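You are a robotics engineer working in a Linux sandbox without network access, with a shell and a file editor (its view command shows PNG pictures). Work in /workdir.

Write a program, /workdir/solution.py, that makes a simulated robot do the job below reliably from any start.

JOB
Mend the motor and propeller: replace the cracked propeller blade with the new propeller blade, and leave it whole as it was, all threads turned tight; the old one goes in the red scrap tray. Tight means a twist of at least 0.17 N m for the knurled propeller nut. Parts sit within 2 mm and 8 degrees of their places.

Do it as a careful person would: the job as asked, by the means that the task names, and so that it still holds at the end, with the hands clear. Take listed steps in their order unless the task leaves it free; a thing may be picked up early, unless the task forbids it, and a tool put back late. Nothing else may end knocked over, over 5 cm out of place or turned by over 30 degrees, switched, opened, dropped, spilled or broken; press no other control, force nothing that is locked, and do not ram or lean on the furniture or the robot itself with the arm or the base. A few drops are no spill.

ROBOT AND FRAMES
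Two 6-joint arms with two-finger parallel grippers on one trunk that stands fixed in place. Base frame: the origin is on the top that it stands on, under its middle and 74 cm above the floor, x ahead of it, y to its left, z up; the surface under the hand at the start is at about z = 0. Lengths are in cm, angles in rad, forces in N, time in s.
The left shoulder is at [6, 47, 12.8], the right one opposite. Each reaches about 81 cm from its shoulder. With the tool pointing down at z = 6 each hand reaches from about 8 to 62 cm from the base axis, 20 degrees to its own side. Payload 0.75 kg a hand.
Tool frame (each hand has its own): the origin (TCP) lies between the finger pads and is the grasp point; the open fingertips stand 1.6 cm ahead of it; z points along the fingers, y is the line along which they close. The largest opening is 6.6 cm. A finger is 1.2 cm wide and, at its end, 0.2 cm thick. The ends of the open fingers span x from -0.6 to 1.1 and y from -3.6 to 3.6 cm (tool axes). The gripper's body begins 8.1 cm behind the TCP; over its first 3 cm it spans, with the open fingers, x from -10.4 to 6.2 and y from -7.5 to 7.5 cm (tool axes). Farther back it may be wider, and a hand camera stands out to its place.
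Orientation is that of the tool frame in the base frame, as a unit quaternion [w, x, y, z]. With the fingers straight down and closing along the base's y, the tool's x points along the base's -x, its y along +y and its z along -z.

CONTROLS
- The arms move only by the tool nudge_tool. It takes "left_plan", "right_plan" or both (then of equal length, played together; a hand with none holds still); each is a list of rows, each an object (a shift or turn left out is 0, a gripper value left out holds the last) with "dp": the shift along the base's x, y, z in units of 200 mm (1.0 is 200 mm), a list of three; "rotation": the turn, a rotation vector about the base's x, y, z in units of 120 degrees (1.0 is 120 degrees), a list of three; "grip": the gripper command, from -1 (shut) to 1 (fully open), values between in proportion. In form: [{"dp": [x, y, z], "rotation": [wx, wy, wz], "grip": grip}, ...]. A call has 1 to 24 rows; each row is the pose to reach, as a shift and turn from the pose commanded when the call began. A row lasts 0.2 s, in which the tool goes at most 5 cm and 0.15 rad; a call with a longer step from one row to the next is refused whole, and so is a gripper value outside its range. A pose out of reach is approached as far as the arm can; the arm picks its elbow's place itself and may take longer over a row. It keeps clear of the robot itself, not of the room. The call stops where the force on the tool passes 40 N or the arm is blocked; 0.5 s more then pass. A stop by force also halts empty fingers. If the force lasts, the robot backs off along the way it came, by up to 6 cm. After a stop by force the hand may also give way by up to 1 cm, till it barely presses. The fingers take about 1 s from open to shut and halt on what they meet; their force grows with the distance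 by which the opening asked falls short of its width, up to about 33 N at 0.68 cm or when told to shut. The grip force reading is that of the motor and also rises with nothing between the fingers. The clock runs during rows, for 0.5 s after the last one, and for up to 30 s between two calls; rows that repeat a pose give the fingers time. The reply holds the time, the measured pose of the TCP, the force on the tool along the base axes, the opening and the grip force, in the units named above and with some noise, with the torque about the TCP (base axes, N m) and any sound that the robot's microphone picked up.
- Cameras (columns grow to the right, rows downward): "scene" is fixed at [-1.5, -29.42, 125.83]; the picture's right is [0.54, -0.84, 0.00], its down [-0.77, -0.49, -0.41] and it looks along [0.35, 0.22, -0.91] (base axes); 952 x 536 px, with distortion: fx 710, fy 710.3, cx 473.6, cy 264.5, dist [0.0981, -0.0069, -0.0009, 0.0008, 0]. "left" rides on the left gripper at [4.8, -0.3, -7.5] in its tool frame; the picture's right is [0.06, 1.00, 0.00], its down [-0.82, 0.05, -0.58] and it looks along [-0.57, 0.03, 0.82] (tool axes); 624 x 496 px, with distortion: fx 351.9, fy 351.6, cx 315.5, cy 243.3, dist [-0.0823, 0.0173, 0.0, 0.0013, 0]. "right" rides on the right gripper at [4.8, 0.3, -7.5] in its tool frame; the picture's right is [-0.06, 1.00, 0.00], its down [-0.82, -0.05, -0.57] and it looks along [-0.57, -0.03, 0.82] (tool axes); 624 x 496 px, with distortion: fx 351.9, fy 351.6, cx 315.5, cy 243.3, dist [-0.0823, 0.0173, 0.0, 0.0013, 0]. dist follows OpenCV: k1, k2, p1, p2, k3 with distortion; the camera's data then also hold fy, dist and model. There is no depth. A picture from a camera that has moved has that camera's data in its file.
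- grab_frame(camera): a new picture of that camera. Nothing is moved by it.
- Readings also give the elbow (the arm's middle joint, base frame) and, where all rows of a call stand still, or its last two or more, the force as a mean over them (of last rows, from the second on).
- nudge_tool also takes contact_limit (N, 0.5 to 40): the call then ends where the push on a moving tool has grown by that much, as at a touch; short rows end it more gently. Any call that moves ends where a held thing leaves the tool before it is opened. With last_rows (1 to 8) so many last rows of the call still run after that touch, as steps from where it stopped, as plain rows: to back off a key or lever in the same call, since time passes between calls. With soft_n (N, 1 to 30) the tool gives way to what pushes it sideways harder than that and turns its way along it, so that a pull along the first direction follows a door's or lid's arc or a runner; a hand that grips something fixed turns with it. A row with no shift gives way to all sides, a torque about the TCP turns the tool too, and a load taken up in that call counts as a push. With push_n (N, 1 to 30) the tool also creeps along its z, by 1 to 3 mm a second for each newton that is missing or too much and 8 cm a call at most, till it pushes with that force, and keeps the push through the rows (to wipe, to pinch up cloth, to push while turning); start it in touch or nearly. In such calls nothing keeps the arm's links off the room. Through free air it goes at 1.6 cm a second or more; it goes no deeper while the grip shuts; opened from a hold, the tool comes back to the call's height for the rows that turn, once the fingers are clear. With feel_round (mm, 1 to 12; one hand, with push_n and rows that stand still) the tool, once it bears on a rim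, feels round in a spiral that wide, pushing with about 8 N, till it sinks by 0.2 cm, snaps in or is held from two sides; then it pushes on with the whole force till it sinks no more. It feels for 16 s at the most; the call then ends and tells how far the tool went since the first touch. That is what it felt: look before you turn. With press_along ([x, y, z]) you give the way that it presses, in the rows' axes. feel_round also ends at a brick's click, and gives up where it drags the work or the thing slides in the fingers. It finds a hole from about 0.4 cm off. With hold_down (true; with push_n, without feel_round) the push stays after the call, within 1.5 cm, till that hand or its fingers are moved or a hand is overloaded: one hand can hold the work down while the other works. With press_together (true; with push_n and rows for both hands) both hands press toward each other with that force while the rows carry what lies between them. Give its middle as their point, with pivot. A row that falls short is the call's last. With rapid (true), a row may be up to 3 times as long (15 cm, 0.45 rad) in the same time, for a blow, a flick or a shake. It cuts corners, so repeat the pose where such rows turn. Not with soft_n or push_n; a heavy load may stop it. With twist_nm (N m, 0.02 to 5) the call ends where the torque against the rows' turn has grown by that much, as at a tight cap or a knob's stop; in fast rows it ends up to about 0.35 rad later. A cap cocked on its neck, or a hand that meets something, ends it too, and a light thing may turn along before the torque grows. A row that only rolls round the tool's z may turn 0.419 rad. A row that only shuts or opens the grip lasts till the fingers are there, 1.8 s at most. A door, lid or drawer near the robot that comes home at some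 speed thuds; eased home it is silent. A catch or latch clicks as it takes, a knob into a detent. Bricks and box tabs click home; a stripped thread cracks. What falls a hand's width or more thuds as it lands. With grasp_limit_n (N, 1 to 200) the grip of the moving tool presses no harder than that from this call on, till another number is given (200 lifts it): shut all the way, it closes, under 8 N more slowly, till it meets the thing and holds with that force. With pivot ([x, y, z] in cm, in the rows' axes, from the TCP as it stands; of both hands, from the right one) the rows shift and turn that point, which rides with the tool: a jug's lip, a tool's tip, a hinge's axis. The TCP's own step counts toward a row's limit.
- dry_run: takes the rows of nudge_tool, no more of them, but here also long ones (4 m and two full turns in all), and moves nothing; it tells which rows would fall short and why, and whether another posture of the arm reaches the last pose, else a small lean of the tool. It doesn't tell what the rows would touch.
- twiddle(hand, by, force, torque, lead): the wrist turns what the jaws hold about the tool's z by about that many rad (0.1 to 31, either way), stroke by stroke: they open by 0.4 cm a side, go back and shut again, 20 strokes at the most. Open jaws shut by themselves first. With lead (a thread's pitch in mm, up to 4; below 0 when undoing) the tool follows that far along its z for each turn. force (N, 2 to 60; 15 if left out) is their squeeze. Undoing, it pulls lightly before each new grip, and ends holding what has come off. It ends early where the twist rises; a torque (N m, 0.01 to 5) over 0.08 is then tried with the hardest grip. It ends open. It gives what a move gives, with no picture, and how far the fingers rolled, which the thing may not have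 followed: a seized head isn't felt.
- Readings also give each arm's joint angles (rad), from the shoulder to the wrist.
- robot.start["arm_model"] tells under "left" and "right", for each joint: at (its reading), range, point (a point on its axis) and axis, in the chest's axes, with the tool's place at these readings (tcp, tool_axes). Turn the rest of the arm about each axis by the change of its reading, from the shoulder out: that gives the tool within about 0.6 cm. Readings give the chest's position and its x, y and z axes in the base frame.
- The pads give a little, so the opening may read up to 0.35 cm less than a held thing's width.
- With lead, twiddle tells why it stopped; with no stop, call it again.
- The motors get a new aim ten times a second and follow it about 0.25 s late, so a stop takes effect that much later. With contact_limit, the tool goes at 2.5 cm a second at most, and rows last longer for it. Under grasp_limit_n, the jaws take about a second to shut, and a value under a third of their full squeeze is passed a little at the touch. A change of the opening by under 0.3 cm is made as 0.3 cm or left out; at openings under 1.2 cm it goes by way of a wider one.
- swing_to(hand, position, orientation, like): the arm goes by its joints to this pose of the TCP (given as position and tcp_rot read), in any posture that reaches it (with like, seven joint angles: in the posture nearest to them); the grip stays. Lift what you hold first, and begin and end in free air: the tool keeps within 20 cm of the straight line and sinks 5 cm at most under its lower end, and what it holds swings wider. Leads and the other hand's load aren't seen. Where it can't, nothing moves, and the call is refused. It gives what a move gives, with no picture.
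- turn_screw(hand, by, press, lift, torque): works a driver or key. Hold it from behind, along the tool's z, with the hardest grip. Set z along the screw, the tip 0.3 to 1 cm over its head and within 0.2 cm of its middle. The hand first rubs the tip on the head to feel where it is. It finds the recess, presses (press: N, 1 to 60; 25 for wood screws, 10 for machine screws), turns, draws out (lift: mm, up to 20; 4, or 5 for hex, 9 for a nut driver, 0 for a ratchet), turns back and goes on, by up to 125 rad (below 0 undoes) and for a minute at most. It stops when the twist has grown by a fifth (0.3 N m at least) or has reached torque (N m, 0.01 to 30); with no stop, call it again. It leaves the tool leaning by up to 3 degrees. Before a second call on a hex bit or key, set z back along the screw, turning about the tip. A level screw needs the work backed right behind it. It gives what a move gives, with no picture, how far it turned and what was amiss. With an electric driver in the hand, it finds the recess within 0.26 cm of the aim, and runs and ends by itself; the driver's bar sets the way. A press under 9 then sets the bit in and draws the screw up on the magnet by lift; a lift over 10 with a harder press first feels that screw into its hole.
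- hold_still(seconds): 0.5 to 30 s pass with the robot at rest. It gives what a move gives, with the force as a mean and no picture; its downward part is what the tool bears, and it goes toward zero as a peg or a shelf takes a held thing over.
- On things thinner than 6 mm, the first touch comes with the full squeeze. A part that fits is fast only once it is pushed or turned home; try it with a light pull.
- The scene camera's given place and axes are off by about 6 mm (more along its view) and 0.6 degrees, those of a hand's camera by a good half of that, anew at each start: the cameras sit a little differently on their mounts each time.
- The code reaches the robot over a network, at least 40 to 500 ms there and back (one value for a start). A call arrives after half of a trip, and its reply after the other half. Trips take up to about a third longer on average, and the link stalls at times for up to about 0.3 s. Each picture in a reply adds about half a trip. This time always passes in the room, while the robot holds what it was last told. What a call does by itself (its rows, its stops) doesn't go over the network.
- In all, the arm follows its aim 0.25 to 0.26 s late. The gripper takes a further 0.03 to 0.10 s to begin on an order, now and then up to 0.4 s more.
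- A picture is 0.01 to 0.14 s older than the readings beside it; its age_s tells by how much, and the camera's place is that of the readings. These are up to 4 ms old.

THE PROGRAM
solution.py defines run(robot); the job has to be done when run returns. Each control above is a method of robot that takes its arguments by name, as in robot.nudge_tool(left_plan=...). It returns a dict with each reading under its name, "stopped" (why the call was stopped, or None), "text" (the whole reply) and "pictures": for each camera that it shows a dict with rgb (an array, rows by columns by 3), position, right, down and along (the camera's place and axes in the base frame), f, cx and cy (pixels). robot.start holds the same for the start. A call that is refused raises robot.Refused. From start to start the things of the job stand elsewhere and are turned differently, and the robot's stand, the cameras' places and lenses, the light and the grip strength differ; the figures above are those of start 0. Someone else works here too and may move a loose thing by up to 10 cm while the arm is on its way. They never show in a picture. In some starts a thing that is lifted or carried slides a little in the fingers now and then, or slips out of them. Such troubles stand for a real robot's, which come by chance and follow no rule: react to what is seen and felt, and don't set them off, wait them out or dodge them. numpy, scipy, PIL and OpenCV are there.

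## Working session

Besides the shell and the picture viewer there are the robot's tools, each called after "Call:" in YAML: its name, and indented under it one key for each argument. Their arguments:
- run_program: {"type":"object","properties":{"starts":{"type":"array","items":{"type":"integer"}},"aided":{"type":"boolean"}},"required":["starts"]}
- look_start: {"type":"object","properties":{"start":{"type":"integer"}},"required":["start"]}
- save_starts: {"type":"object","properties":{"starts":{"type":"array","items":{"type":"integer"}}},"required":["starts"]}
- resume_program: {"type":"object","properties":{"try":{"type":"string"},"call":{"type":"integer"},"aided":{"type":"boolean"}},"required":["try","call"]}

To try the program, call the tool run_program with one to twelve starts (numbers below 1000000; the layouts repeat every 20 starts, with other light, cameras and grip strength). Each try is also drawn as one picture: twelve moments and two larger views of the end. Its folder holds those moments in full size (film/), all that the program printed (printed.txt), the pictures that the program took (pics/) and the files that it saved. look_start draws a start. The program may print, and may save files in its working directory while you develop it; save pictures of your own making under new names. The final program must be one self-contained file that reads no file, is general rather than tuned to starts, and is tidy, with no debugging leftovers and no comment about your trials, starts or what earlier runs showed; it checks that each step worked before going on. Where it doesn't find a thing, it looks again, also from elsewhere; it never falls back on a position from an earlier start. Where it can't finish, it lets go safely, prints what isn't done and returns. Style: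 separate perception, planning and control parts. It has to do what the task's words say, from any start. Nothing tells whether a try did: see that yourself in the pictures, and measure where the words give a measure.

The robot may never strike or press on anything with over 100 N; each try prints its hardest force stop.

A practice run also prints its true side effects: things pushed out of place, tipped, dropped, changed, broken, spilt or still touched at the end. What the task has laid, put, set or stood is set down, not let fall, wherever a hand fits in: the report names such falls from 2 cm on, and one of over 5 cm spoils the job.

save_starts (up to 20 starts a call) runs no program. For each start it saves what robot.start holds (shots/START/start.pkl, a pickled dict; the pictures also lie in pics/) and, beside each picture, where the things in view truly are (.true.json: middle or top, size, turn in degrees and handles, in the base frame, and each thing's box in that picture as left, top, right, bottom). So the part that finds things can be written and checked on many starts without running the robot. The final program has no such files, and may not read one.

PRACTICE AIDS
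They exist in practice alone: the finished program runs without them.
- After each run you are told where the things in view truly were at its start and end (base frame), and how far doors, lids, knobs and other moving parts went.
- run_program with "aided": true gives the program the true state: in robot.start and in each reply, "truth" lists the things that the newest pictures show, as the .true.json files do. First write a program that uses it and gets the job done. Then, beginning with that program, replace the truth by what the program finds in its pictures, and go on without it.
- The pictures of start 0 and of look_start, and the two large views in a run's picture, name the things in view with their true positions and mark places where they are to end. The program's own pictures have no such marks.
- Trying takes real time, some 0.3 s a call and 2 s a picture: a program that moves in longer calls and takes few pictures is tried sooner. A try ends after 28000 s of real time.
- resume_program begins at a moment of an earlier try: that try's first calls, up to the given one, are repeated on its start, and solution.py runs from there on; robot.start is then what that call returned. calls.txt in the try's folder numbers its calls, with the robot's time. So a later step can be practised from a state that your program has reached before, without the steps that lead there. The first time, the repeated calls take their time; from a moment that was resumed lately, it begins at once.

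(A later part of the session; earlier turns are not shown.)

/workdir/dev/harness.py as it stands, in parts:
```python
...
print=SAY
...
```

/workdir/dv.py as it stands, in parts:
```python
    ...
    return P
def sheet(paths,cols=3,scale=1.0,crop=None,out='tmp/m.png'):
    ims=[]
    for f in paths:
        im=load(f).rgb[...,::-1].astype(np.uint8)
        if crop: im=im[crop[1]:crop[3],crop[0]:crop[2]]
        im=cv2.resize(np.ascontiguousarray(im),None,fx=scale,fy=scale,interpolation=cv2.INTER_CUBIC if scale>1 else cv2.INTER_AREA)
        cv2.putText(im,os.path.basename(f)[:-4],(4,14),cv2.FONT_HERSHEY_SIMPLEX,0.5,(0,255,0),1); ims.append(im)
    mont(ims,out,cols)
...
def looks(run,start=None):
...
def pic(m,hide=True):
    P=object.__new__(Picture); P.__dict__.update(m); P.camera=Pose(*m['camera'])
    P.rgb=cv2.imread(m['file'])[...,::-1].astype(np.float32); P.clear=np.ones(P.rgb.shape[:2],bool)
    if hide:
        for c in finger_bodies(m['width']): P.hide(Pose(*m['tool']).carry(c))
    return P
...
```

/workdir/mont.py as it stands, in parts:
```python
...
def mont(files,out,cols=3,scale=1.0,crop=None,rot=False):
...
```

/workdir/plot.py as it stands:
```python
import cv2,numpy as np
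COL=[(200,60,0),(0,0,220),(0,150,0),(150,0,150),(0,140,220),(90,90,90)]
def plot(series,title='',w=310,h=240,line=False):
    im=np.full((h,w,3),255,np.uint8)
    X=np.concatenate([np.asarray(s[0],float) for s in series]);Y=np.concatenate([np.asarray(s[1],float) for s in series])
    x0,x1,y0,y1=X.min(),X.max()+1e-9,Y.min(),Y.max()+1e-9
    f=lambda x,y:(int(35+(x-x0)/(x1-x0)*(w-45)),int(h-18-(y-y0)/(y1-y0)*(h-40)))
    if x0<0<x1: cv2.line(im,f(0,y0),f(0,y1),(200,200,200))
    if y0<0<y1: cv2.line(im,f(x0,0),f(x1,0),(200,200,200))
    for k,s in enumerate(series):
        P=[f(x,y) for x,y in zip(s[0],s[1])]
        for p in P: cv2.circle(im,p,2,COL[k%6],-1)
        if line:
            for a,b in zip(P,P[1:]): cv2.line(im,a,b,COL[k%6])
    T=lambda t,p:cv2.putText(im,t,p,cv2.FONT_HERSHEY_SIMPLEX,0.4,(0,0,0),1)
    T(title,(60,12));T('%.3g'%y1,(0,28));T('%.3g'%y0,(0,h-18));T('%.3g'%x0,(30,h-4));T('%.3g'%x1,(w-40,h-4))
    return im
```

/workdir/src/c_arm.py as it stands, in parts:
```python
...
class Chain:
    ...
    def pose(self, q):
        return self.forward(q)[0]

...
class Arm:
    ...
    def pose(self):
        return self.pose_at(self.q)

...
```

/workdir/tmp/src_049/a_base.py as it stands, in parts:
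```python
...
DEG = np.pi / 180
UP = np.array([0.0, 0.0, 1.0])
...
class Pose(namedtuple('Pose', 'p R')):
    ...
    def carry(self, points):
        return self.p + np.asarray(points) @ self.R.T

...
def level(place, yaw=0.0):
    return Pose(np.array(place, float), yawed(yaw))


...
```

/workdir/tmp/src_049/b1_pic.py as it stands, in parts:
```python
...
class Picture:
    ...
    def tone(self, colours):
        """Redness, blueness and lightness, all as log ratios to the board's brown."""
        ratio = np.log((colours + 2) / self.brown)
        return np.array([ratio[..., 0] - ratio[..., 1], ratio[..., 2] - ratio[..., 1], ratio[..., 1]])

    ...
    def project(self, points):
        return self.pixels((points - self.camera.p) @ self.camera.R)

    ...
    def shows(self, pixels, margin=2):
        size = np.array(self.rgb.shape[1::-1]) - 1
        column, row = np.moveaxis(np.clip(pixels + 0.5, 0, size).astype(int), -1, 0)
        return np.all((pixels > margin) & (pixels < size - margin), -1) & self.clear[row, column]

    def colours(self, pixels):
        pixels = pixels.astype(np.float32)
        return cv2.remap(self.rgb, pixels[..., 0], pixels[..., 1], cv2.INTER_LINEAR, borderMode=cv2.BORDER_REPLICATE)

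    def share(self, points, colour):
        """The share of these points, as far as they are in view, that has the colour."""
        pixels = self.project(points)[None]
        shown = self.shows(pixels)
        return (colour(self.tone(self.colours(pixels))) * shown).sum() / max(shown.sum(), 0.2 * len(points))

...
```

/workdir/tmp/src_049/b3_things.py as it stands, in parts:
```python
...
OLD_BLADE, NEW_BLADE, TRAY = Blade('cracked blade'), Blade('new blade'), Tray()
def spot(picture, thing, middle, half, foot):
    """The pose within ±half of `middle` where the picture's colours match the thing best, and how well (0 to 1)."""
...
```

Call:
run_program:
  starts: [22,23,27,28,29,30,31,32,33,34,35,36]
  aided: true

```text
start 22: the program ran to its end; ended at 913 s after 674 calls; force stops 0; side effects: none; picture: runs/049_start22/film.png
truly, at the start (base frame, cm): black cross mount middle [33.0, -1.5, 4.8], turned -90.0 degrees; red motor bell middle [33.0, -1.5, 8.8], turned -90.0 degrees; silver drive collar middle [33.0, -1.5, 8.2], turned -90.0 degrees; grey propeller hub middle [33.0, -1.5, 9.2], turned -180.0 degrees; propeller blade middle [41.5, 16.4, 1.5], turned -90.0 degrees; propeller blade middle [36.1, -6.8, 9.3], turned -60.0 degrees; propeller blade middle [36.1, 3.8, 9.3], turned 60.0 degrees; blue hub plate middle [33.0, -1.5, 10.1], turned -90.0 degrees; white spinner back plate middle [33.0, -1.5, 10.9], turned -90.0 degrees; orange spinner middle [33.0, -1.5, 13.3], turned -90.0 degrees; cracked propeller blade middle [26.9, -1.5, 9.3], turned -180.0 degrees; red scrap tray top [45.5, -20.5, 1.6], turned 90.0 degrees; motor stand middle [33.0, -1.5, 3.0], turned -90.0 degrees; motor building board middle [37.0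, -1.5, 0.6], turned -90.0 degrees; red scrap tray middle [45.5, -20.5, 2.3], turned -90.0 degrees; motor leaflet middle [66.5, 1.6, 13.3], turned -89.0 degrees
truly, at the end (base frame, cm): black cross mount middle [32.8, -1.2, 4.8], turned -90.0 degrees; copper wound stator middle [32.8, -1.2, 5.6], turned -81.0 degrees; red motor bell middle [32.7, -1.2, 8.8], turned -89.0 degrees; silver drive collar middle [32.7, -1.2, 8.2], turned -89.0 degrees; grey propeller hub middle [32.8, -1.2, 9.2], turned -177.0 degrees; propeller blade middle [26.6, -1.6, 9.3], turned -177.0 degrees; propeller blade middle [36.1, -6.4, 9.3], turned -58.0 degrees; propeller blade middle [35.3, 4.3, 9.3], turned 66.0 degrees; blue hub plate middle [32.7, -1.2, 10.1], turned -94.0 degrees; white spinner back plate middle [32.7, -1.2, 10.9], turned -94.0 degrees; knurled propeller nut middle [32.7, -1.2, 12.5], turned 108.0 degrees; orange spinner middle [32.7, -1.2, 13.3], turned 29.0 degrees; cracked propeller blade middle [44.5, -21.0, 1.9], turned 100.0 degrees; red scrap tray top [45.4, -20.3, 1.6], turned 90.0 degrees; red scrap tray middle [45.4, -20.3, 2.3], turned -90.0 degrees; blue club t-shirt middle [30.1, -48.2, 5.3], its own corners (two of the hem, then the upper outer ends) [[42.1, -46.1, 5.5], [41.7, -52.6, 5.0], [33.0, -55.2, 5.1], [33.5, -41.0, 5.3]], the middle of its top edge [42.6, -48.2, 4.9], 27% lying open
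END #674 t913 p70

start 23: the program ran to its end; ended at 570 s after 366 calls; force stops 0; side effects: none; picture: runs/049_start23/film.png
truly, at the start (base frame, cm): black cross mount middle [33.0, -6.5, 4.8], turned -90.0 degrees; red motor bell middle [33.0, -6.5, 8.8], turned -90.0 degrees; silver drive collar middle [33.0, -6.5, 8.2], turned -90.0 degrees; grey propeller hub middle [33.0, -6.5, 9.2], turned 180.0 degrees; propeller blade middle [41.5, 11.4, 1.5], turned -90.0 degrees; propeller blade middle [36.1, -11.8, 9.3], turned -60.0 degrees; propeller blade middle [36.1, -1.2, 9.3], turned 60.0 degrees; white spinner back plate middle [33.0, -6.5, 10.9], turned -90.0 degrees; orange spinner middle [33.0, -6.5, 13.3], turned -90.0 degrees; cracked propeller blade middle [26.9, -6.5, 9.3], turned -180.0 degrees; red scrap tray top [45.5, -25.5, 1.6], turned 90.0 degrees; motor stand middle [33.0, -6.5, 3.0], turned -90.0 degrees; motor building board middle [37.0, -6.5, 0.6], turned -90.0 degrees; red scrap tray middle [45.5, -25.5, 2.3], turned -90.0 degrees; motor leaflet middle [67.0, -8.1, 13.3], turned -90.0 degrees; blue club t-shirt middle [30.0, -53.2, 5.3], its own corners (two of the hem, then the upper outer ends) [[42.1, -51.1, 5.5], [41.7, -57.6, 5.0], [33.0, -60.3, 5.1], [33.5, -46.0, 5.3]], the middle of its top edge [42.6, -53.2, 4.9], 27% lying open
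truly, at the end (base frame, cm): black cross mount middle [32.9, -6.4, 4.8], turned -90.0 degrees; red motor bell middle [32.9, -6.4, 8.8], turned 30.0 degrees; silver drive collar middle [32.9, -6.4, 8.2], turned 29.0 degrees; grey propeller hub middle [32.9, -6.4, 9.2], turned -61.0 degrees; propeller blade middle [15.9, -25.0, 0.3], turned -91.0 degrees; propeller blade middle [36.0, -1.1, 9.1], turned 61.0 degrees; propeller blade middle [26.8, -6.2, 9.1], turned 177.0 degrees; blue hub plate middle [23.5, -19.0, 1.6], turned 38.0 degrees; white spinner back plate middle [32.7, -26.6, 1.7], turned 35.0 degrees; brass washer middle [31.2, -32.2, 1.5], turned 28.0 degrees; knurled propeller nut middle [25.5, -25.2, 1.8], turned 101.0 degrees; orange spinner middle [23.7, -30.5, 3.7], turned 26.0 degrees; cracked propeller blade middle [44.9, -26.1, 1.9], turned 96.0 degrees; red scrap tray top [46.1, -25.4, 1.6], turned 90.0 degrees; motor stand middle [33.0, -6.4, 3.0], turned -90.0 degrees; motor building board middle [37.0, -6.4, 0.6], turned -90.0 degrees
FAILED 13 366 Unfinished('the fingers cannot get hold of the new blade') drive:1870|attempt:1301|fit_blade:1621|fetch_blade:1613|pick:1233

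start 27: the program ran to its end; ended at 880 s after 681 calls; force stops 0; side effects: none; picture: runs/049_start27/film.png
truly, at the start (base frame, cm): black cross mount middle [33.0, -1.5, 4.8], turned -90.0 degrees; red motor bell middle [33.0, -1.5, 8.8], turned -90.0 degrees; silver drive collar middle [33.0, -1.5, 8.2], turned -90.0 degrees; grey propeller hub middle [33.0, -1.5, 9.2], turned 180.0 degrees; propeller blade middle [41.5, 16.4, 1.5], turned -90.0 degrees; propeller blade middle [36.1, -6.8, 9.3], turned -60.0 degrees; propeller blade middle [36.1, 3.8, 9.3], turned 60.0 degrees; blue hub plate middle [33.0, -1.5, 10.1], turned -90.0 degrees; white spinner back plate middle [33.0, -1.5, 10.9], turned -90.0 degrees; orange spinner middle [33.0, -1.5, 13.3], turned -90.0 degrees; cracked propeller blade middle [26.9, -1.5, 9.3], turned 180.0 degrees; red scrap tray top [36.8, -14.8, 1.6], turned -176.0 degrees; red scrap tray middle [36.8, -14.8, 2.3], turned 4.0 degrees; motor stand middle [33.0, -1.5, 3.0], turned -90.0 degrees; motor building board middle [37.0, -1.5, 0.6], turned -90.0 degrees; blue club t-shirt middle [30.0, -48.2, 5.3], its own corners (two of the hem, then the upper outer ends) [[42.1, -46.1, 5.5], [41.7, -52.6, 5.0], [33.0, -55.3, 5.1], [33.5, -41.0, 5.3]], the middle of its top edge [42.6, -48.2, 4.9], 27% lying open
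truly, at the end (base frame, cm): black cross mount middle [32.9, -1.2, 4.8], turned -90.0 degrees; copper wound stator middle [32.9, -1.2, 5.6], turned -91.0 degrees; red motor bell middle [32.9, -1.1, 8.8], turned -87.0 degrees; silver drive collar middle [32.9, -1.1, 8.2], turned -90.0 degrees; grey propeller hub middle [32.9, -1.1, 9.2], turned -179.0 degrees; propeller blade middle [26.8, -1.2, 9.3], turned -179.0 degrees; propeller blade middle [36.0, -6.4, 9.3], turned -59.0 degrees; propeller blade middle [35.7, 4.3, 9.3], turned 63.0 degrees; blue hub plate middle [32.9, -1.2, 10.1], turned -87.0 degrees; white spinner back plate middle [32.9, -1.2, 10.9], turned -87.0 degrees; knurled propeller nut middle [32.9, -1.1, 12.5], turned 105.0 degrees; orange spinner middle [32.9, -1.1, 13.3], turned 31.0 degrees; cracked propeller blade middle [35.8, -15.4, 1.9], turned -176.0 degrees; red scrap tray top [36.7, -14.5, 1.6], turned -176.0 degrees; red scrap tray middle [36.7, -14.5, 2.3], turned 4.0 degrees; motor stand middle [32.9, -1.3, 3.0], turned -90.0 degrees
END #681 t880 p70

start 28: the program ran to its end; ended at 956 s after 672 calls; force stops 0; side effects: none; picture: runs/049_start28/film.png
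truly, at the start (base frame, cm): black cross mount middle [33.0, -1.5, 4.8], turned -90.0 degrees; red motor bell middle [33.0, -1.5, 8.8], turned -90.0 degrees; silver drive collar middle [33.0, -1.5, 8.2], turned -90.0 degrees; grey propeller hub middle [33.0, -1.5, 9.2], turned 180.0 degrees; propeller blade middle [41.5, 16.4, 1.5], turned -90.0 degrees; propeller blade middle [36.1, -6.8, 9.3], turned -60.0 degrees; propeller blade middle [36.1, 3.8, 9.3], turned 60.0 degrees; blue hub plate middle [33.0, -1.5, 10.1], turned -90.0 degrees; white spinner back plate middle [33.0, -1.5, 10.9], turned -90.0 degrees; orange spinner middle [33.0, -1.5, 13.3], turned -90.0 degrees; cracked propeller blade middle [26.9, -1.5, 9.3], turned -180.0 degrees; red scrap tray top [45.5, -20.5, 1.6], turned 90.0 degrees; motor stand middle [33.0, -1.5, 3.0], turned -90.0 degrees; motor building board middle [37.0, -1.5, 0.6], turned -90.0 degrees; red scrap tray middle [45.5, -20.5, 2.3], turned -90.0 degrees; motor leaflet middle [66.4, 0.0, 13.3], turned -88.0 degrees
truly, at the end (base frame, cm): black cross mount middle [33.0, -1.4, 4.8], turned -90.0 degrees; copper wound stator middle [33.0, -1.3, 5.6], turned -86.0 degrees; red motor bell middle [33.0, -1.3, 8.8], turned -87.0 degrees; silver drive collar middle [32.9, -1.3, 8.2], turned -87.0 degrees; grey propeller hub middle [32.9, -1.3, 9.2], turned -178.0 degrees; propeller blade middle [26.8, -1.5, 9.3], turned -178.0 degrees; propeller blade middle [36.2, -6.4, 9.3], turned -57.0 degrees; propeller blade middle [35.7, 4.2, 9.3], turned 64.0 degrees; blue hub plate middle [32.9, -1.3, 10.1], turned -87.0 degrees; white spinner back plate middle [32.9, -1.3, 10.9], turned -86.0 degrees; knurled propeller nut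 middle [33.0, -1.3, 12.5], turned 108.0 degrees; orange spinner middle [33.0, -1.3, 13.3], turned 31.0 degrees; cracked propeller blade middle [44.8, -20.9, 1.9], turned 96.0 degrees; red scrap tray top [45.7, -20.4, 1.6], turned 90.0 degrees; red scrap tray middle [45.7, -20.4, 2.3], turned -90.0 degrees; blue club t-shirt middle [30.0, -48.2, 5.3], its own corners (two of the hem, then the upper outer ends) [[42.1, -46.1, 5.5], [41.7, -52.6, 5.0], [33.0, -55.3, 5.1], [33.5, -41.0, 5.3]], the middle of its top edge [42.6, -48.2, 4.9], 27% lying open
END #672 t956 p70

start 29: the program ran to its end; ended at 1073 s after 689 calls; force stops 0; side effects: none; picture: runs/049_start29/film.png
truly, at the start (base frame, cm): black cross mount middle [33.0, -1.5, 4.8], turned -90.0 degrees; red motor bell middle [33.0, -1.5, 8.8], turned -90.0 degrees; silver drive collar middle [33.0, -1.5, 8.2], turned -90.0 degrees; grey propeller hub middle [33.0, -1.5, 9.2], turned -180.0 degrees; propeller blade middle [41.5, 16.4, 1.5], turned -90.0 degrees; propeller blade middle [36.1, -6.8, 9.3], turned -60.0 degrees; propeller blade middle [36.1, 3.8, 9.3], turned 60.0 degrees; blue hub plate middle [33.0, -1.5, 10.1], turned -90.0 degrees; white spinner back plate middle [33.0, -1.5, 10.9], turned -90.0 degrees; orange spinner middle [33.0, -1.5, 13.3], turned -90.0 degrees; cracked propeller blade middle [26.9, -1.5, 9.3], turned -180.0 degrees; red scrap tray top [45.5, -20.5, 1.6], turned 90.0 degrees; motor stand middle [33.0, -1.5, 3.0], turned -90.0 degrees; motor building board middle [37.0, -1.5, 0.6], turned -90.0 degrees; red scrap tray middle [45.5, -20.5, 2.3], turned -90.0 degrees; motor leaflet middle [67.1, -1.4, 13.3], turned -88.0 degrees
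truly, at the end (base frame, cm): black cross mount middle [32.9, -1.3, 4.8], turned -90.0 degrees; copper wound stator middle [32.9, -1.3, 5.6], turned -146.0 degrees; red motor bell middle [32.9, -1.3, 8.8], turned -91.0 degrees; silver drive collar middle [32.8, -1.3, 8.2], turned -93.0 degrees; grey propeller hub middle [32.8, -1.3, 9.2], turned 179.0 degrees; propeller blade middle [26.7, -1.3, 9.3], turned -180.0 degrees; propeller blade middle [36.0, -6.6, 9.3], turned -59.0 degrees; propeller blade middle [35.9, 4.0, 9.3], turned 61.0 degrees; blue hub plate middle [32.8, -1.3, 10.1], turned -90.0 degrees; white spinner back plate middle [32.8, -1.3, 10.9], turned -91.0 degrees; knurled propeller nut middle [32.9, -1.3, 12.5], turned 101.0 degrees; orange spinner middle [32.9, -1.3, 13.3], turned 28.0 degrees; cracked propeller blade middle [44.7, -21.0, 1.9], turned 96.0 degrees; red scrap tray top [45.5, -20.4, 1.6], turned 90.0 degrees; red scrap tray middle [45.5, -20.4, 2.3], turned -90.0 degrees; blue club t-shirt middle [30.1, -48.2, 5.3], its own corners (two of the hem, then the upper outer ends) [[42.1, -46.1, 5.5], [41.7, -52.6, 5.0], [33.0, -55.2, 5.1], [33.5, -41.0, 5.3]], the middle of its top edge [42.6, -48.2, 4.9], 27% lying open
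END #689 t1072 p70

start 30: the program ran to its end; ended at 1188 s after 753 calls; force stops 0; side effects: none; picture: runs/049_start30/film.png
truly, at the start (base frame, cm): black cross mount middle [33.0, -1.5, 4.8], turned -90.0 degrees; red motor bell middle [33.0, -1.5, 8.8], turned -90.0 degrees; silver drive collar middle [33.0, -1.5, 8.2], turned -90.0 degrees; grey propeller hub middle [33.0, -1.5, 9.2], turned 180.0 degrees; propeller blade middle [41.5, 16.4, 1.5], turned -90.0 degrees; propeller blade middle [36.1, -6.8, 9.3], turned -60.0 degrees; propeller blade middle [36.1, 3.8, 9.3], turned 60.0 degrees; blue hub plate middle [33.0, -1.5, 10.1], turned -90.0 degrees; white spinner back plate middle [33.0, -1.5, 10.9], turned -90.0 degrees; orange spinner middle [33.0, -1.5, 13.3], turned -90.0 degrees; cracked propeller blade middle [26.9, -1.5, 9.3], turned -180.0 degrees; red scrap tray top [45.5, -20.5, 1.6], turned 90.0 degrees; motor stand middle [33.0, -1.5, 3.0], turned -90.0 degrees; red scrap tray middle [45.5, -20.5, 2.3], turned -90.0 degrees; motor building board middle [37.0, -1.5, 0.6], turned -90.0 degrees; blue club t-shirt middle [30.0, -48.2, 5.3], its own corners (two of the hem, then the upper outer ends) [[42.1, -46.1, 5.5], [41.7, -52.6, 5.0], [33.0, -55.3, 5.1], [33.5, -41.0, 5.3]], the middle of its top edge [42.6, -48.2, 4.9], 27% lying open
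truly, at the end (base frame, cm): black cross mount middle [32.9, -1.4, 4.8], turned -90.0 degrees; copper wound stator middle [32.9, -1.4, 5.6], turned -100.0 degrees; red motor bell middle [32.8, -1.4, 8.8], turned -86.0 degrees; silver drive collar middle [32.8, -1.4, 8.2], turned -89.0 degrees; grey propeller hub middle [32.8, -1.4, 9.2], turned 179.0 degrees; propeller blade middle [26.7, -1.4, 9.3], turned -179.0 degrees; propeller blade middle [35.9, -6.7, 9.3], turned -60.0 degrees; propeller blade middle [35.9, 3.9, 9.3], turned 61.0 degrees; blue hub plate middle [32.8, -1.4, 10.1], turned -105.0 degrees; white spinner back plate middle [32.8, -1.4, 10.9], turned -88.0 degrees; knurled propeller nut middle [32.8, -1.4, 12.5], turned 109.0 degrees; orange spinner middle [32.8, -1.4, 13.3], turned 18.0 degrees; cracked propeller blade middle [45.4, -20.9, 1.9], turned 95.0 degrees; red scrap tray top [46.1, -20.4, 1.6], turned 91.0 degrees; red scrap tray middle [46.1, -20.4, 2.3], turned -89.0 degrees; blue club t-shirt middle [30.0, -48.2, 5.3], its own corners (two of the hem, then the upper outer ends) [[42.1, -46.1, 5.5], [41.7, -52.6, 5.0], [33.0, -55.3, 5.1], [33.5, -41.0, 5.3]], the middle of its top edge [42.6, -48.2, 4.9], 27% lying open
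  STOP 28 stopped in row 1 (left hand): the held thing left the tool; the commanded pose i
Trying again: a part has slipped out of the fingers.
END #753 t1188 p78

start 31: the program ran to its end; ended at 446 s after 335 calls; force stops 0; side effects: motor bell is still touched; prop blade is still touched; prop blade is still touched; prop blade old is still touched; picture: runs/049_start31/film.png
truly, at the start (base frame, cm): black cross mount middle [33.0, -6.5, 4.8], turned -90.0 degrees; red motor bell middle [33.0, -6.5, 8.8], turned -90.0 degrees; silver drive collar middle [33.0, -6.5, 8.2], turned -90.0 degrees; grey propeller hub middle [33.0, -6.5, 9.2], turned -180.0 degrees; propeller blade middle [41.5, 11.4, 1.5], turned -90.0 degrees; propeller blade middle [36.1, -11.8, 9.3], turned -60.0 degrees; propeller blade middle [36.1, -1.2, 9.3], turned 60.0 degrees; blue hub plate middle [33.0, -6.5, 10.1], turned -90.0 degrees; white spinner back plate middle [33.0, -6.5, 10.9], turned -90.0 degrees; orange spinner middle [33.0, -6.5, 13.3], turned -90.0 degrees; cracked propeller blade middle [26.9, -6.5, 9.3], turned -180.0 degrees; red scrap tray top [45.5, -25.5, 1.6], turned 90.0 degrees; motor stand middle [33.0, -6.5, 3.0], turned -90.0 degrees; motor building board middle [37.0, -6.5, 0.6], turned -90.0 degrees; red scrap tray middle [45.5, -25.5, 2.3], turned -90.0 degrees; motor leaflet middle [66.6, -6.7, 13.3], turned -91.0 degrees
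truly, at the end (base frame, cm): black cross mount middle [33.0, -6.4, 4.8], turned -90.0 degrees; red motor bell middle [32.9, -6.3, 8.8], turned 26.0 degrees; silver drive collar middle [32.9, -6.2, 8.2], turned 28.0 degrees; grey propeller hub middle [33.0, -6.2, 9.2], turned -62.0 degrees; propeller blade middle [15.7, -24.6, 0.3], turned -90.0 degrees; propeller blade middle [36.2, -1.0, 9.4], turned 58.0 degrees; propeller blade middle [26.8, -6.1, 9.3], turned 178.0 degrees; blue hub plate middle [23.6, -19.0, 1.6], turned 25.0 degrees; white spinner back plate middle [32.9, -26.4, 1.7], turned 27.0 degrees; brass washer middle [31.0, -32.2, 1.5], turned 27.0 degrees; knurled propeller nut middle [25.4, -25.0, 1.8], turned 98.0 degrees; orange spinner middle [23.8, -30.7, 3.7], turned 27.0 degrees; cracked propeller blade middle [46.4, -29.1, 17.0], turned 0.0 degrees; red scrap tray top [45.5, -25.4, 1.6], turned 90.0 degrees; motor stand middle [33.0, -6.4, 3.0], turned -90.0 degrees; motor building board middle [37.0, -6.4, 0.6], turned -90.0 degrees
FAILED 11 335 Unfinished('the scrap tray is not where it seemed to be') drive:1870|attempt:1301|scrap_blade:1583

start 32: the program ran to its end; ended at 915 s after 657 calls; force stops 0; side effects: none; picture: runs/049_start32/film.png
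truly, at the start (base frame, cm): black cross mount middle [33.0, -1.5, 4.8], turned -90.0 degrees; red motor bell middle [33.0, -1.5, 8.8], turned -90.0 degrees; silver drive collar middle [33.0, -1.5, 8.2], turned -90.0 degrees; grey propeller hub middle [33.0, -1.5, 9.2], turned -180.0 degrees; propeller blade middle [41.5, 16.4, 1.5], turned -90.0 degrees; propeller blade middle [36.1, -6.8, 9.3], turned -60.0 degrees; propeller blade middle [36.1, 3.8, 9.3], turned 60.0 degrees; blue hub plate middle [33.0, -1.5, 10.1], turned -90.0 degrees; white spinner back plate middle [33.0, -1.5, 10.9], turned -90.0 degrees; orange spinner middle [33.0, -1.5, 13.3], turned -90.0 degrees; cracked propeller blade middle [26.9, -1.5, 9.3], turned 180.0 degrees; red scrap tray top [47.0, -2.2, 1.6], turned -75.0 degrees; motor stand middle [33.0, -1.5, 3.0], turned -90.0 degrees; motor building board middle [37.0, -1.5, 0.6], turned -90.0 degrees; red scrap tray middle [47.0, -2.2, 2.3], turned 105.0 degrees; motor leaflet middle [66.8, 6.4, 13.3], turned -90.0 degrees
truly, at the end (base frame, cm): black cross mount middle [33.0, -1.4, 4.8], turned -90.0 degrees; copper wound stator middle [33.0, -1.4, 5.6], turned -69.0 degrees; red motor bell middle [33.0, -1.3, 8.8], turned -88.0 degrees; silver drive collar middle [33.0, -1.3, 8.2], turned -89.0 degrees; grey propeller hub middle [33.0, -1.3, 9.2], turned -180.0 degrees; propeller blade middle [26.9, -1.3, 9.3], turned -180.0 degrees; propeller blade middle [36.2, -6.5, 9.3], turned -58.0 degrees; propeller blade middle [35.8, 4.1, 9.3], turned 63.0 degrees; blue hub plate middle [33.0, -1.3, 10.1], turned -90.0 degrees; white spinner back plate middle [33.0, -1.3, 10.9], turned -89.0 degrees; knurled propeller nut middle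 [33.0, -1.3, 12.5], turned 107.0 degrees; orange spinner middle [33.0, -1.3, 13.3], turned 30.0 degrees; cracked propeller blade middle [46.6, -3.1, 1.9], turned 112.0 degrees; red scrap tray top [47.5, -1.9, 1.6], turned -75.0 degrees; blue club t-shirt middle [30.1, -48.2, 5.3], its own corners (two of the hem, then the upper outer ends) [[42.1, -46.1, 5.5], [41.7, -52.6, 5.0], [33.0, -55.2, 5.1], [33.5, -41.0, 5.3]], the middle of its top edge [42.6, -48.2, 4.9], 27% lying open; motor stand middle [33.0, -1.4, 3.0], turned -90.0 degrees
END #657 t915 p70

start 33: the program ran to its end; ended at 1008 s after 659 calls; force stops 0; side effects: none; picture: runs/049_start33/film.png
truly, at the start (base frame, cm): black cross mount middle [33.0, -1.5, 4.8], turned -90.0 degrees; red motor bell middle [33.0, -1.5, 8.8], turned -90.0 degrees; silver drive collar middle [33.0, -1.5, 8.2], turned -90.0 degrees; grey propeller hub middle [33.0, -1.5, 9.2], turned -180.0 degrees; propeller blade middle [41.5, 16.4, 1.5], turned -90.0 degrees; propeller blade middle [36.1, -6.8, 9.3], turned -60.0 degrees; propeller blade middle [36.1, 3.8, 9.3], turned 60.0 degrees; blue hub plate middle [33.0, -1.5, 10.1], turned -90.0 degrees; white spinner back plate middle [33.0, -1.5, 10.9], turned -90.0 degrees; orange spinner middle [33.0, -1.5, 13.3], turned -90.0 degrees; cracked propeller blade middle [26.9, -1.5, 9.3], turned 180.0 degrees; red scrap tray top [46.4, -1.6, 1.6], turned -119.0 degrees; motor stand middle [33.0, -1.5, 3.0], turned -90.0 degrees; motor building board middle [37.0, -1.5, 0.6], turned -90.0 degrees; red scrap tray middle [46.4, -1.6, 2.3], turned 61.0 degrees; motor leaflet middle [66.9, -3.2, 13.3], turned -91.0 degrees
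truly, at the end (base frame, cm): black cross mount middle [32.9, -1.4, 4.8], turned -90.0 degrees; copper wound stator middle [32.9, -1.5, 5.6], turned -90.0 degrees; red motor bell middle [32.9, -1.4, 8.8], turned -86.0 degrees; silver drive collar middle [32.9, -1.5, 8.2], turned -88.0 degrees; grey propeller hub middle [32.9, -1.4, 9.2], turned -177.0 degrees; propeller blade middle [26.8, -1.8, 9.3], turned -176.0 degrees; propeller blade middle [36.3, -6.5, 9.3], turned -56.0 degrees; propeller blade middle [35.5, 4.1, 9.3], turned 65.0 degrees; blue hub plate middle [32.9, -1.4, 10.1], turned -86.0 degrees; white spinner back plate middle [32.9, -1.4, 10.9], turned -84.0 degrees; knurled propeller nut middle [32.9, -1.4, 12.5], turned 109.0 degrees; orange spinner middle [32.9, -1.4, 13.3], turned 29.0 degrees; cracked propeller blade middle [45.5, -1.8, 1.9], turned 68.0 degrees; red scrap tray top [46.4, -1.5, 1.6], turned -119.0 degrees; blue club t-shirt middle [30.1, -48.2, 5.3], its own corners (two of the hem, then the upper outer ends) [[42.1, -46.1, 5.5], [41.7, -52.6, 5.0], [33.0, -55.2, 5.1], [33.5, -41.0, 5.3]], the middle of its top edge [42.6, -48.2, 4.9], 27% lying open; motor stand middle [32.9, -1.4, 3.0], turned -90.0 degrees
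END #659 t1008 p77

start 34: the program ran to its end; ended at 959 s after 659 calls; force stops 0; side effects: none; picture: runs/049_start34/film.png
truly, at the start (base frame, cm): black cross mount middle [33.0, -1.5, 4.8], turned -90.0 degrees; red motor bell middle [33.0, -1.5, 8.8], turned -90.0 degrees; silver drive collar middle [33.0, -1.5, 8.2], turned -90.0 degrees; grey propeller hub middle [33.0, -1.5, 9.2], turned 180.0 degrees; propeller blade middle [41.5, 16.4, 1.5], turned -90.0 degrees; propeller blade middle [36.1, -6.8, 9.3], turned -60.0 degrees; propeller blade middle [36.1, 3.8, 9.3], turned 60.0 degrees; blue hub plate middle [33.0, -1.5, 10.1], turned -90.0 degrees; white spinner back plate middle [33.0, -1.5, 10.9], turned -90.0 degrees; orange spinner middle [33.0, -1.5, 13.3], turned -90.0 degrees; cracked propeller blade middle [26.9, -1.5, 9.3], turned -180.0 degrees; red scrap tray top [45.5, -20.5, 1.6], turned 90.0 degrees; motor stand middle [33.0, -1.5, 3.0], turned -90.0 degrees; red scrap tray middle [45.5, -20.5, 2.3], turned -90.0 degrees; motor building board middle [37.0, -1.5, 0.6], turned -90.0 degrees; motor leaflet middle [65.7, -9.3, 13.3], turned -90.0 degrees
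truly, at the end (base frame, cm): black cross mount middle [32.9, -1.3, 4.8], turned -90.0 degrees; copper wound stator middle [32.9, -1.2, 5.6], turned -90.0 degrees; red motor bell middle [32.9, -1.2, 8.8], turned -89.0 degrees; silver drive collar middle [32.9, -1.2, 8.2], turned -89.0 degrees; grey propeller hub middle [32.9, -1.2, 9.2], turned -180.0 degrees; propeller blade middle [26.8, -1.0, 9.3], turned 178.0 degrees; propeller blade middle [35.9, -6.5, 9.3], turned -61.0 degrees; propeller blade middle [35.8, 4.2, 9.3], turned 61.0 degrees; blue hub plate middle [32.9, -1.1, 10.1], turned -94.0 degrees; white spinner back plate middle [32.9, -1.2, 10.9], turned -91.0 degrees; knurled propeller nut middle [32.9, -1.2, 12.5], turned 112.0 degrees; orange spinner middle [32.9, -1.2, 13.3], turned 26.0 degrees; cracked propeller blade middle [44.6, -20.9, 1.9], turned 96.0 degrees; red scrap tray top [45.4, -20.4, 1.6], turned 90.0 degrees; red scrap tray middle [45.4, -20.4, 2.3], turned -90.0 degrees; motor stand middle [32.9, -1.3, 3.0], turned -90.0 degrees
END #659 t959 p68

start 35: the program ran to its end; ended at 931 s after 697 calls; force stops 0; side effects: none; picture: runs/049_start35/film.png
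truly, at the start (base frame, cm): black cross mount middle [33.0, -1.5, 4.8], turned -90.0 degrees; red motor bell middle [33.0, -1.5, 8.8], turned -90.0 degrees; silver drive collar middle [33.0, -1.5, 8.2], turned -90.0 degrees; grey propeller hub middle [33.0, -1.5, 9.2], turned -180.0 degrees; propeller blade middle [41.5, 16.4, 1.5], turned -90.0 degrees; propeller blade middle [36.1, -6.8, 9.3], turned -60.0 degrees; propeller blade middle [36.1, 3.8, 9.3], turned 60.0 degrees; blue hub plate middle [33.0, -1.5, 10.1], turned -90.0 degrees; white spinner back plate middle [33.0, -1.5, 10.9], turned -90.0 degrees; orange spinner middle [33.0, -1.5, 13.3], turned -90.0 degrees; cracked propeller blade middle [26.9, -1.5, 9.3], turned 180.0 degrees; red scrap tray top [38.0, -14.9, 1.6], turned -3.0 degrees; red scrap tray middle [38.0, -14.9, 2.3], turned 177.0 degrees; motor stand middle [33.0, -1.5, 3.0], turned -90.0 degrees; motor building board middle [37.0, -1.5, 0.6], turned -90.0 degrees; blue club t-shirt middle [30.1, -48.2, 5.3], its own corners (two of the hem, then the upper outer ends) [[42.1, -46.1, 5.5], [41.7, -52.6, 5.0], [33.0, -55.2, 5.1], [33.5, -41.0, 5.3]], the middle of its top edge [42.6, -48.2, 4.9], 27% lying open
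truly, at the end (base frame, cm): black cross mount middle [32.9, -1.4, 4.8], turned -90.0 degrees; copper wound stator middle [32.9, -1.3, 5.6], turned -106.0 degrees; red motor bell middle [32.9, -1.3, 8.8], turned -86.0 degrees; silver drive collar middle [32.9, -1.3, 8.2], turned -88.0 degrees; grey propeller hub middle [32.9, -1.3, 9.2], turned -178.0 degrees; propeller blade middle [26.8, -1.3, 9.3], turned 179.0 degrees; propeller blade middle [36.1, -6.6, 9.3], turned -60.0 degrees; propeller blade middle [35.9, 4.1, 9.3], turned 61.0 degrees; blue hub plate middle [32.9, -1.3, 10.1], turned -88.0 degrees; white spinner back plate middle [32.9, -1.3, 10.9], turned -88.0 degrees; knurled propeller nut middle [32.9, -1.3, 12.5], turned 113.0 degrees; orange spinner middle [32.9, -1.3, 13.3], turned 29.0 degrees; cracked propeller blade middle [38.1, -15.7, 1.9], turned -1.0 degrees; red scrap tray top [38.0, -14.7, 1.6], turned -3.0 degrees; red scrap tray middle [38.0, -14.7, 2.3], turned 177.0 degrees; blue club t-shirt middle [30.1, -48.2, 5.3], its own corners (two of the hem, then the upper outer ends) [[42.1, -46.1, 5.5], [41.7, -52.6, 5.0], [33.0, -55.2, 5.1], [33.5, -41.0, 5.3]], the middle of its top edge [42.6, -48.2, 4.9], 27% lying open
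END #697 t931 p72

start 36: the program ran to its end; ended at 851 s after 681 calls; force stops 0; side effects: none; picture: runs/049_start36/film.png
truly, at the start (base frame, cm): black cross mount middle [33.0, -1.5, 4.8], turned -90.0 degrees; red motor bell middle [33.0, -1.5, 8.8], turned -90.0 degrees; silver drive collar middle [33.0, -1.5, 8.2], turned -90.0 degrees; grey propeller hub middle [33.0, -1.5, 9.2], turned 180.0 degrees; propeller blade middle [41.5, 16.4, 1.5], turned -90.0 degrees; propeller blade middle [36.1, -6.8, 9.3], turned -60.0 degrees; propeller blade middle [36.1, 3.8, 9.3], turned 60.0 degrees; white spinner back plate middle [33.0, -1.5, 10.9], turned -90.0 degrees; orange spinner middle [33.0, -1.5, 13.3], turned -90.0 degrees; cracked propeller blade middle [26.9, -1.5, 9.3], turned -180.0 degrees; red scrap tray top [45.5, -20.5, 1.6], turned 90.0 degrees; motor stand middle [33.0, -1.5, 3.0], turned -90.0 degrees; red scrap tray middle [45.5, -20.5, 2.3], turned -90.0 degrees; motor building board middle [37.0, -1.5, 0.6], turned -90.0 degrees; motor leaflet middle [65.8, 3.8, 13.3], turned -91.0 degrees; blue club t-shirt middle [30.0, -48.2, 5.3], its own corners (two of the hem, then the upper outer ends) [[42.1, -46.1, 5.5], [41.7, -52.6, 5.0], [33.0, -55.3, 5.1], [33.5, -41.0, 5.3]], the middle of its top edge [42.6, -48.2, 4.9], 27% lying open
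truly, at the end (base frame, cm): black cross mount middle [32.9, -1.3, 4.8], turned -90.0 degrees; copper wound stator middle [32.9, -1.3, 5.6], turned -79.0 degrees; red motor bell middle [32.9, -1.2, 8.8], turned -87.0 degrees; silver drive collar middle [33.0, -1.2, 8.2], turned -87.0 degrees; grey propeller hub middle [32.9, -1.2, 9.2], turned -179.0 degrees; propeller blade middle [26.8, -1.4, 9.3], turned -178.0 degrees; propeller blade middle [36.1, -6.4, 9.3], turned -58.0 degrees; propeller blade middle [35.8, 4.2, 9.3], turned 62.0 degrees; blue hub plate middle [32.9, -1.3, 10.1], turned -88.0 degrees; white spinner back plate middle [32.9, -1.2, 10.9], turned -88.0 degrees; knurled propeller nut middle [32.9, -1.2, 12.5], turned 110.0 degrees; orange spinner middle [32.9, -1.2, 13.3], turned 29.0 degrees; cracked propeller blade middle [44.9, -21.0, 1.9], turned 98.0 degrees; red scrap tray top [46.0, -20.3, 1.6], turned 90.0 degrees; red scrap tray middle [46.0, -20.3, 2.3], turned -90.0 degrees; blue club t-shirt middle [30.0, -48.2, 5.3], its own corners (two of the hem, then the upper outer ends) [[42.1, -46.1, 5.5], [41.7, -52.6, 5.0], [33.0, -55.3, 5.1], [33.5, -41.0, 5.3]], the middle of its top edge [42.6, -48.2, 4.9], 27% lying open
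END #681 t851 p74
```

```bash
cd /workdir; sed -n '/^\[13\]/,$p' runs/049_start23/log.txt | cut -c1-200; echo; sed -n '/^\[1\]/,/^\[2\]/p;/^\[11\]/,$p' runs/049_start31/log.txt | cut -c1-200
```

```text
[13] fit the new blade #309 t428 p38
   312 see new blade 3 None
   316 jump [ 0.39  0.27 -0.22] [0.81 0.6 ]
   316 see new blade 20 (array([-16.68, -13.48,   0.87]), -91)
   320 see new blade 3 None
   324 see new blade 20 (array([-16.65, -13.43,   0.86]), -91)
   328 see new blade 3 None
   332 see new blade 20 (array([-16.65, -13.39,   0.85]), -91)
   336 see new blade 3 None
   340 see new blade 20 (array([-16.66, -13.41,   0.87]), -91)
   344 see new blade 3 None
   348 see new blade 20 (array([-16.66, -13.4 ,   0.85]), -91)
   352 see new blade 3 (array([-16.52, -13.25,   0.87]), -90)
   354 see new blade 1 None
   356 see new blade 3 None
   360 see new blade 20 (array([-16.66, -13.43,   0.86]), -91)
   364 see new blade 3 (array([-16.52, -13.33,   0.87]), -91)
   366 see new blade 1 None
FAILED 13 366 Unfinished('the fingers cannot get hold of the new blade') drive:1870|attempt:1301|fit_blade:1621|fetch_blade:1613|pick:1233

[1] find the scrap tray #6 t2 p4
   7 see scrap tray 22 (array([ 12.25, -18.99,   1.2 ]), 90)
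[2] bring the new blade within reach of the right hand #7 t2 p5
[11] scrap the cracked blade #298 t389 p31
   301 hub [0.03 0.12 9.8 ] -63.21
   302 UNSETTLED [0.1  0.15 0.25] [2.1 1.  3. ]
   303 hub [0.04 0.13 9.8 ] -63.81
   306 grip r 1.26
   323 see scrap tray 20 (array([ 11.85, -19.  ,   1.22]), 90)
   327 see scrap tray 20 (array([ 11.72, -18.99,   1.23]), 90)
   331 see scrap tray 20 (array([ 12.62, -19.  ,   1.22]), 90)
   335 see scrap tray 20 (array([ 11.77, -18.97,   1.24]), 90)
FAILED 11 335 Unfinished('the scrap tray is not where it seemed to be') drive:1870|attempt:1301|scrap_blade:1583
```

```bash
cd /workdir && python3 - <<'E'
exec(open('dv.py').read())
A=looks('049',23); B=looks('049',31)
print([n for n in B if n>305])
ims=[]
for D,ns in ((A,(312,316,354)),(B,[n for n in B if n>315][:3])):
    for n in ns:
        P=pic(D[n]); im=P.rgb[...,::-1].astype(np.uint8); im=cv2.resize(im,None,fx=.8,fy=.8); cv2.putText(im,str(n),(4,14),0,.5,(0,255,0)); ims.append(im)
mont(ims,'tmp/m.png',3)
E
```

```text
[310, 314, 316, 321, 323, 325, 327, 329, 331, 333, 335]
```

View /workdir/tmp/m.png

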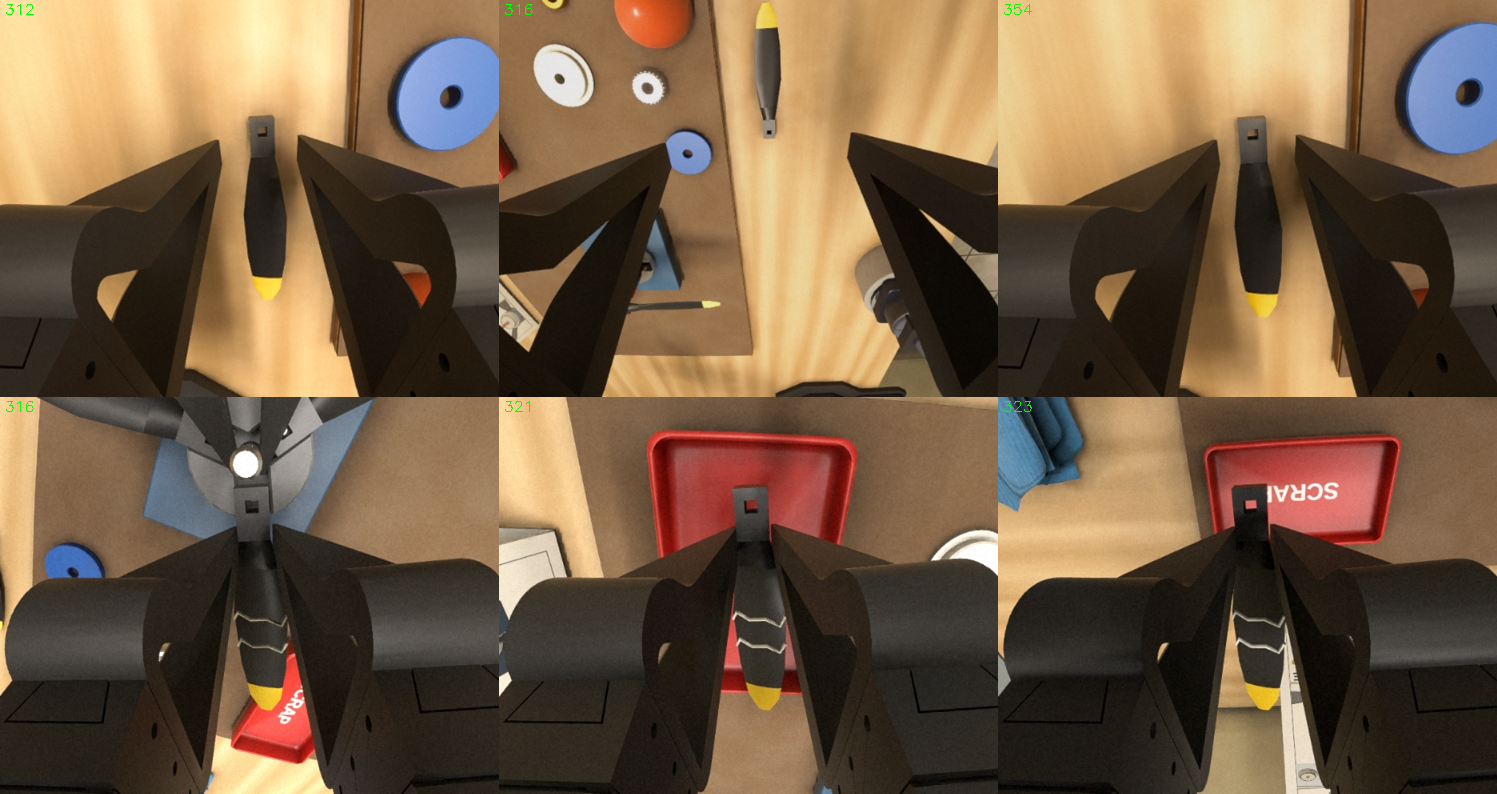

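```bash
cd /workdir && cat > an24.py <<'E'
exec(open('dv.py').read())
A=looks('049',23); B=looks('049',31)
for n in (312,316,354):
    P=pic(A[n]); pose=level([-16.6,-13.35,0.87],-90.5*DEG)
    print(n,P.brown,spot(P,NEW_BLADE,pose.p,3,0))
    for pts,col in NEW_BLADE.marks:
        w=pose.carry(pts)-0.37*UP; px=P.project(w)[None]; sh=P.shows(px); t=P.tone(P.colours(px))
        print('  ',col.__name__,P.share(w,col),sh.mean(),np.percentile(t[:,sh],[10,50,90],axis=1).T.round(2).tolist(),np.median(P.colours(px)[sh],0))
for n in (321,325,329,333):
    P=pic(B[n]); pose=level([12.4,-19,1.2],90*DEG)
    for pts,col in TRAY.marks:
        w=pose.carry(pts); px=P.project(w)[None]; sh=P.shows(px); t=P.tone(P.colours(px))
        print(n,'  ',col.__name__,P.share(w,col),sh.mean(),np.percentile(t[:,sh],[10,50,90],axis=1).T.round(2).tolist(),np.median(P.colours(px)[sh],0))
E
python3 an24.py
```

```text
312 [84.1  73.34 61.6 ] (np.float32(0.009615351), Pose(p=array([-14.6 , -10.85,   0.87]), R=array([[ 0.91,  0.41,  0.  ],
       [-0.41,  0.91,  0.  ],
       [ 0.  ,  0.  ,  1.  ]])))
   is_grey 0.0 1.0 [[-0.03, 0.01, 0.15], [-0.32, -0.01, 0.04], [-0.92, -0.52, 0.47]] [47.07 41.82 35.27]
   is_yellow 0.9009389877319336 1.0 [[-0.03, -0.0, 0.13], [-0.9, -0.81, -0.31], [0.85, 1.12, 1.15]] [253.76 222.16  82.61]
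   is_floor 0.07300353324276278 0.90625 [[0.07, 0.11, 0.12], [-0.29, -0.25, -0.18], [0.73, 0.95, 1.03]] [240.84 186.96 118.12]
316 [149.04 112.8   76.5 ] (np.float32(0.9343749), Pose(p=array([-16.6 , -13.35,   0.87]), R=array([[-0.03,  1.  ,  0.  ],
       [-1.  , -0.03,  0.  ],
       [ 0.  ,  0.  ,  1.  ]])))
   is_grey 0.9566711584726969 1.0 [[-0.2, -0.18, -0.15], [0.23, 0.26, 0.28], [-0.53, -0.36, 0.24]] [84.92 76.95 67.16]
   is_yellow 0.863065242767334 1.0 [[-0.18, -0.16, -0.14], [-0.59, -0.45, -0.31], [0.61, 0.62, 0.65]] [236.12 208.66  89.27]
   is_floor 1.0 0.75 [[-0.12, -0.06, -0.04], [-0.01, 0.01, 0.04], [0.42, 0.47, 0.56]] [222.62 177.72 120.11]
354 [105.95  87.84  64.69] (np.float32(0.39729488), Pose(p=array([-15.85, -12.85,   0.87]), R=array([[-0.03,  1.  ,  0.  ],
       [-1.  , -0.03,  0.  ],
       [ 0.  ,  0.  ,  1.  ]])))
   is_grey 0.4951474666595459 1.0 [[-0.09, -0.04, 0.01], [0.03, 0.11, 0.19], [-1.19, -1.03, 0.14]] [34.51 29.28 24.1 ]
   is_yellow 0.8160810470581055 1.0 [[-0.05, 0.03, 0.05], [-1.36, -0.78, -0.18], [0.65, 0.75, 0.89]] [228.44 183.75  69.89]
   is_floor 0.6920018937852648 0.9375 [[0.0, 0.05, 0.13], [-0.23, -0.11, -0.04], [-0.07, 0.71, 0.79]] [224.62 177.13 116.17]
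321    is_red 0.675932853452621 0.5923566878980892 [[-0.08, 0.66, 1.78], [-0.27, 0.06, 0.24], [-1.94, -1.13, -0.19]] [113.5   29.67  22.49]
321    <lambda> 1.0 0.7169811320754716 [[-0.09, -0.0, 0.02], [-0.12, -0.0, 0.05], [-1.39, -0.09, 0.16]] [114.38  87.88  62.83]
325    is_red 0.6984348100485261 0.6178343949044586 [[-0.06, 0.7, 1.81], [-0.38, 0.06, 0.26], [-2.06, -1.09, -0.2]] [109.88  30.76  25.04]
325    <lambda> 1.0 0.6981132075471698 [[-0.11, -0.01, 0.02], [-0.07, 0.0, 0.06], [-1.43, -0.13, 0.12]] [110.35  84.1   61.02]
329    is_red 0.7036860783894857 0.6114649681528662 [[-0.07, 0.7, 1.78], [-0.37, 0.06, 0.24], [-1.95, -1.03, -0.15]] [115.54  33.4   27.58]
329    <lambda> 1.0 0.7169811320754716 [[-0.09, -0.01, 0.02], [-0.04, 0.01, 0.07], [-1.39, -0.07, 0.15]] [117.19  90.32  64.78]
333    is_red 0.6470864478577959 0.5987261146496815 [[-0.1, 0.66, 1.82], [-0.24, 0.06, 0.26], [-1.94, -1.15, -0.27]] [106.97  27.79  21.89]
333    <lambda> 1.0 0.7169811320754716 [[-0.1, -0.01, 0.02], [-0.11, 0.01, 0.05], [-1.49, -0.13, 0.14]] [105.71  80.37  58.19]
```

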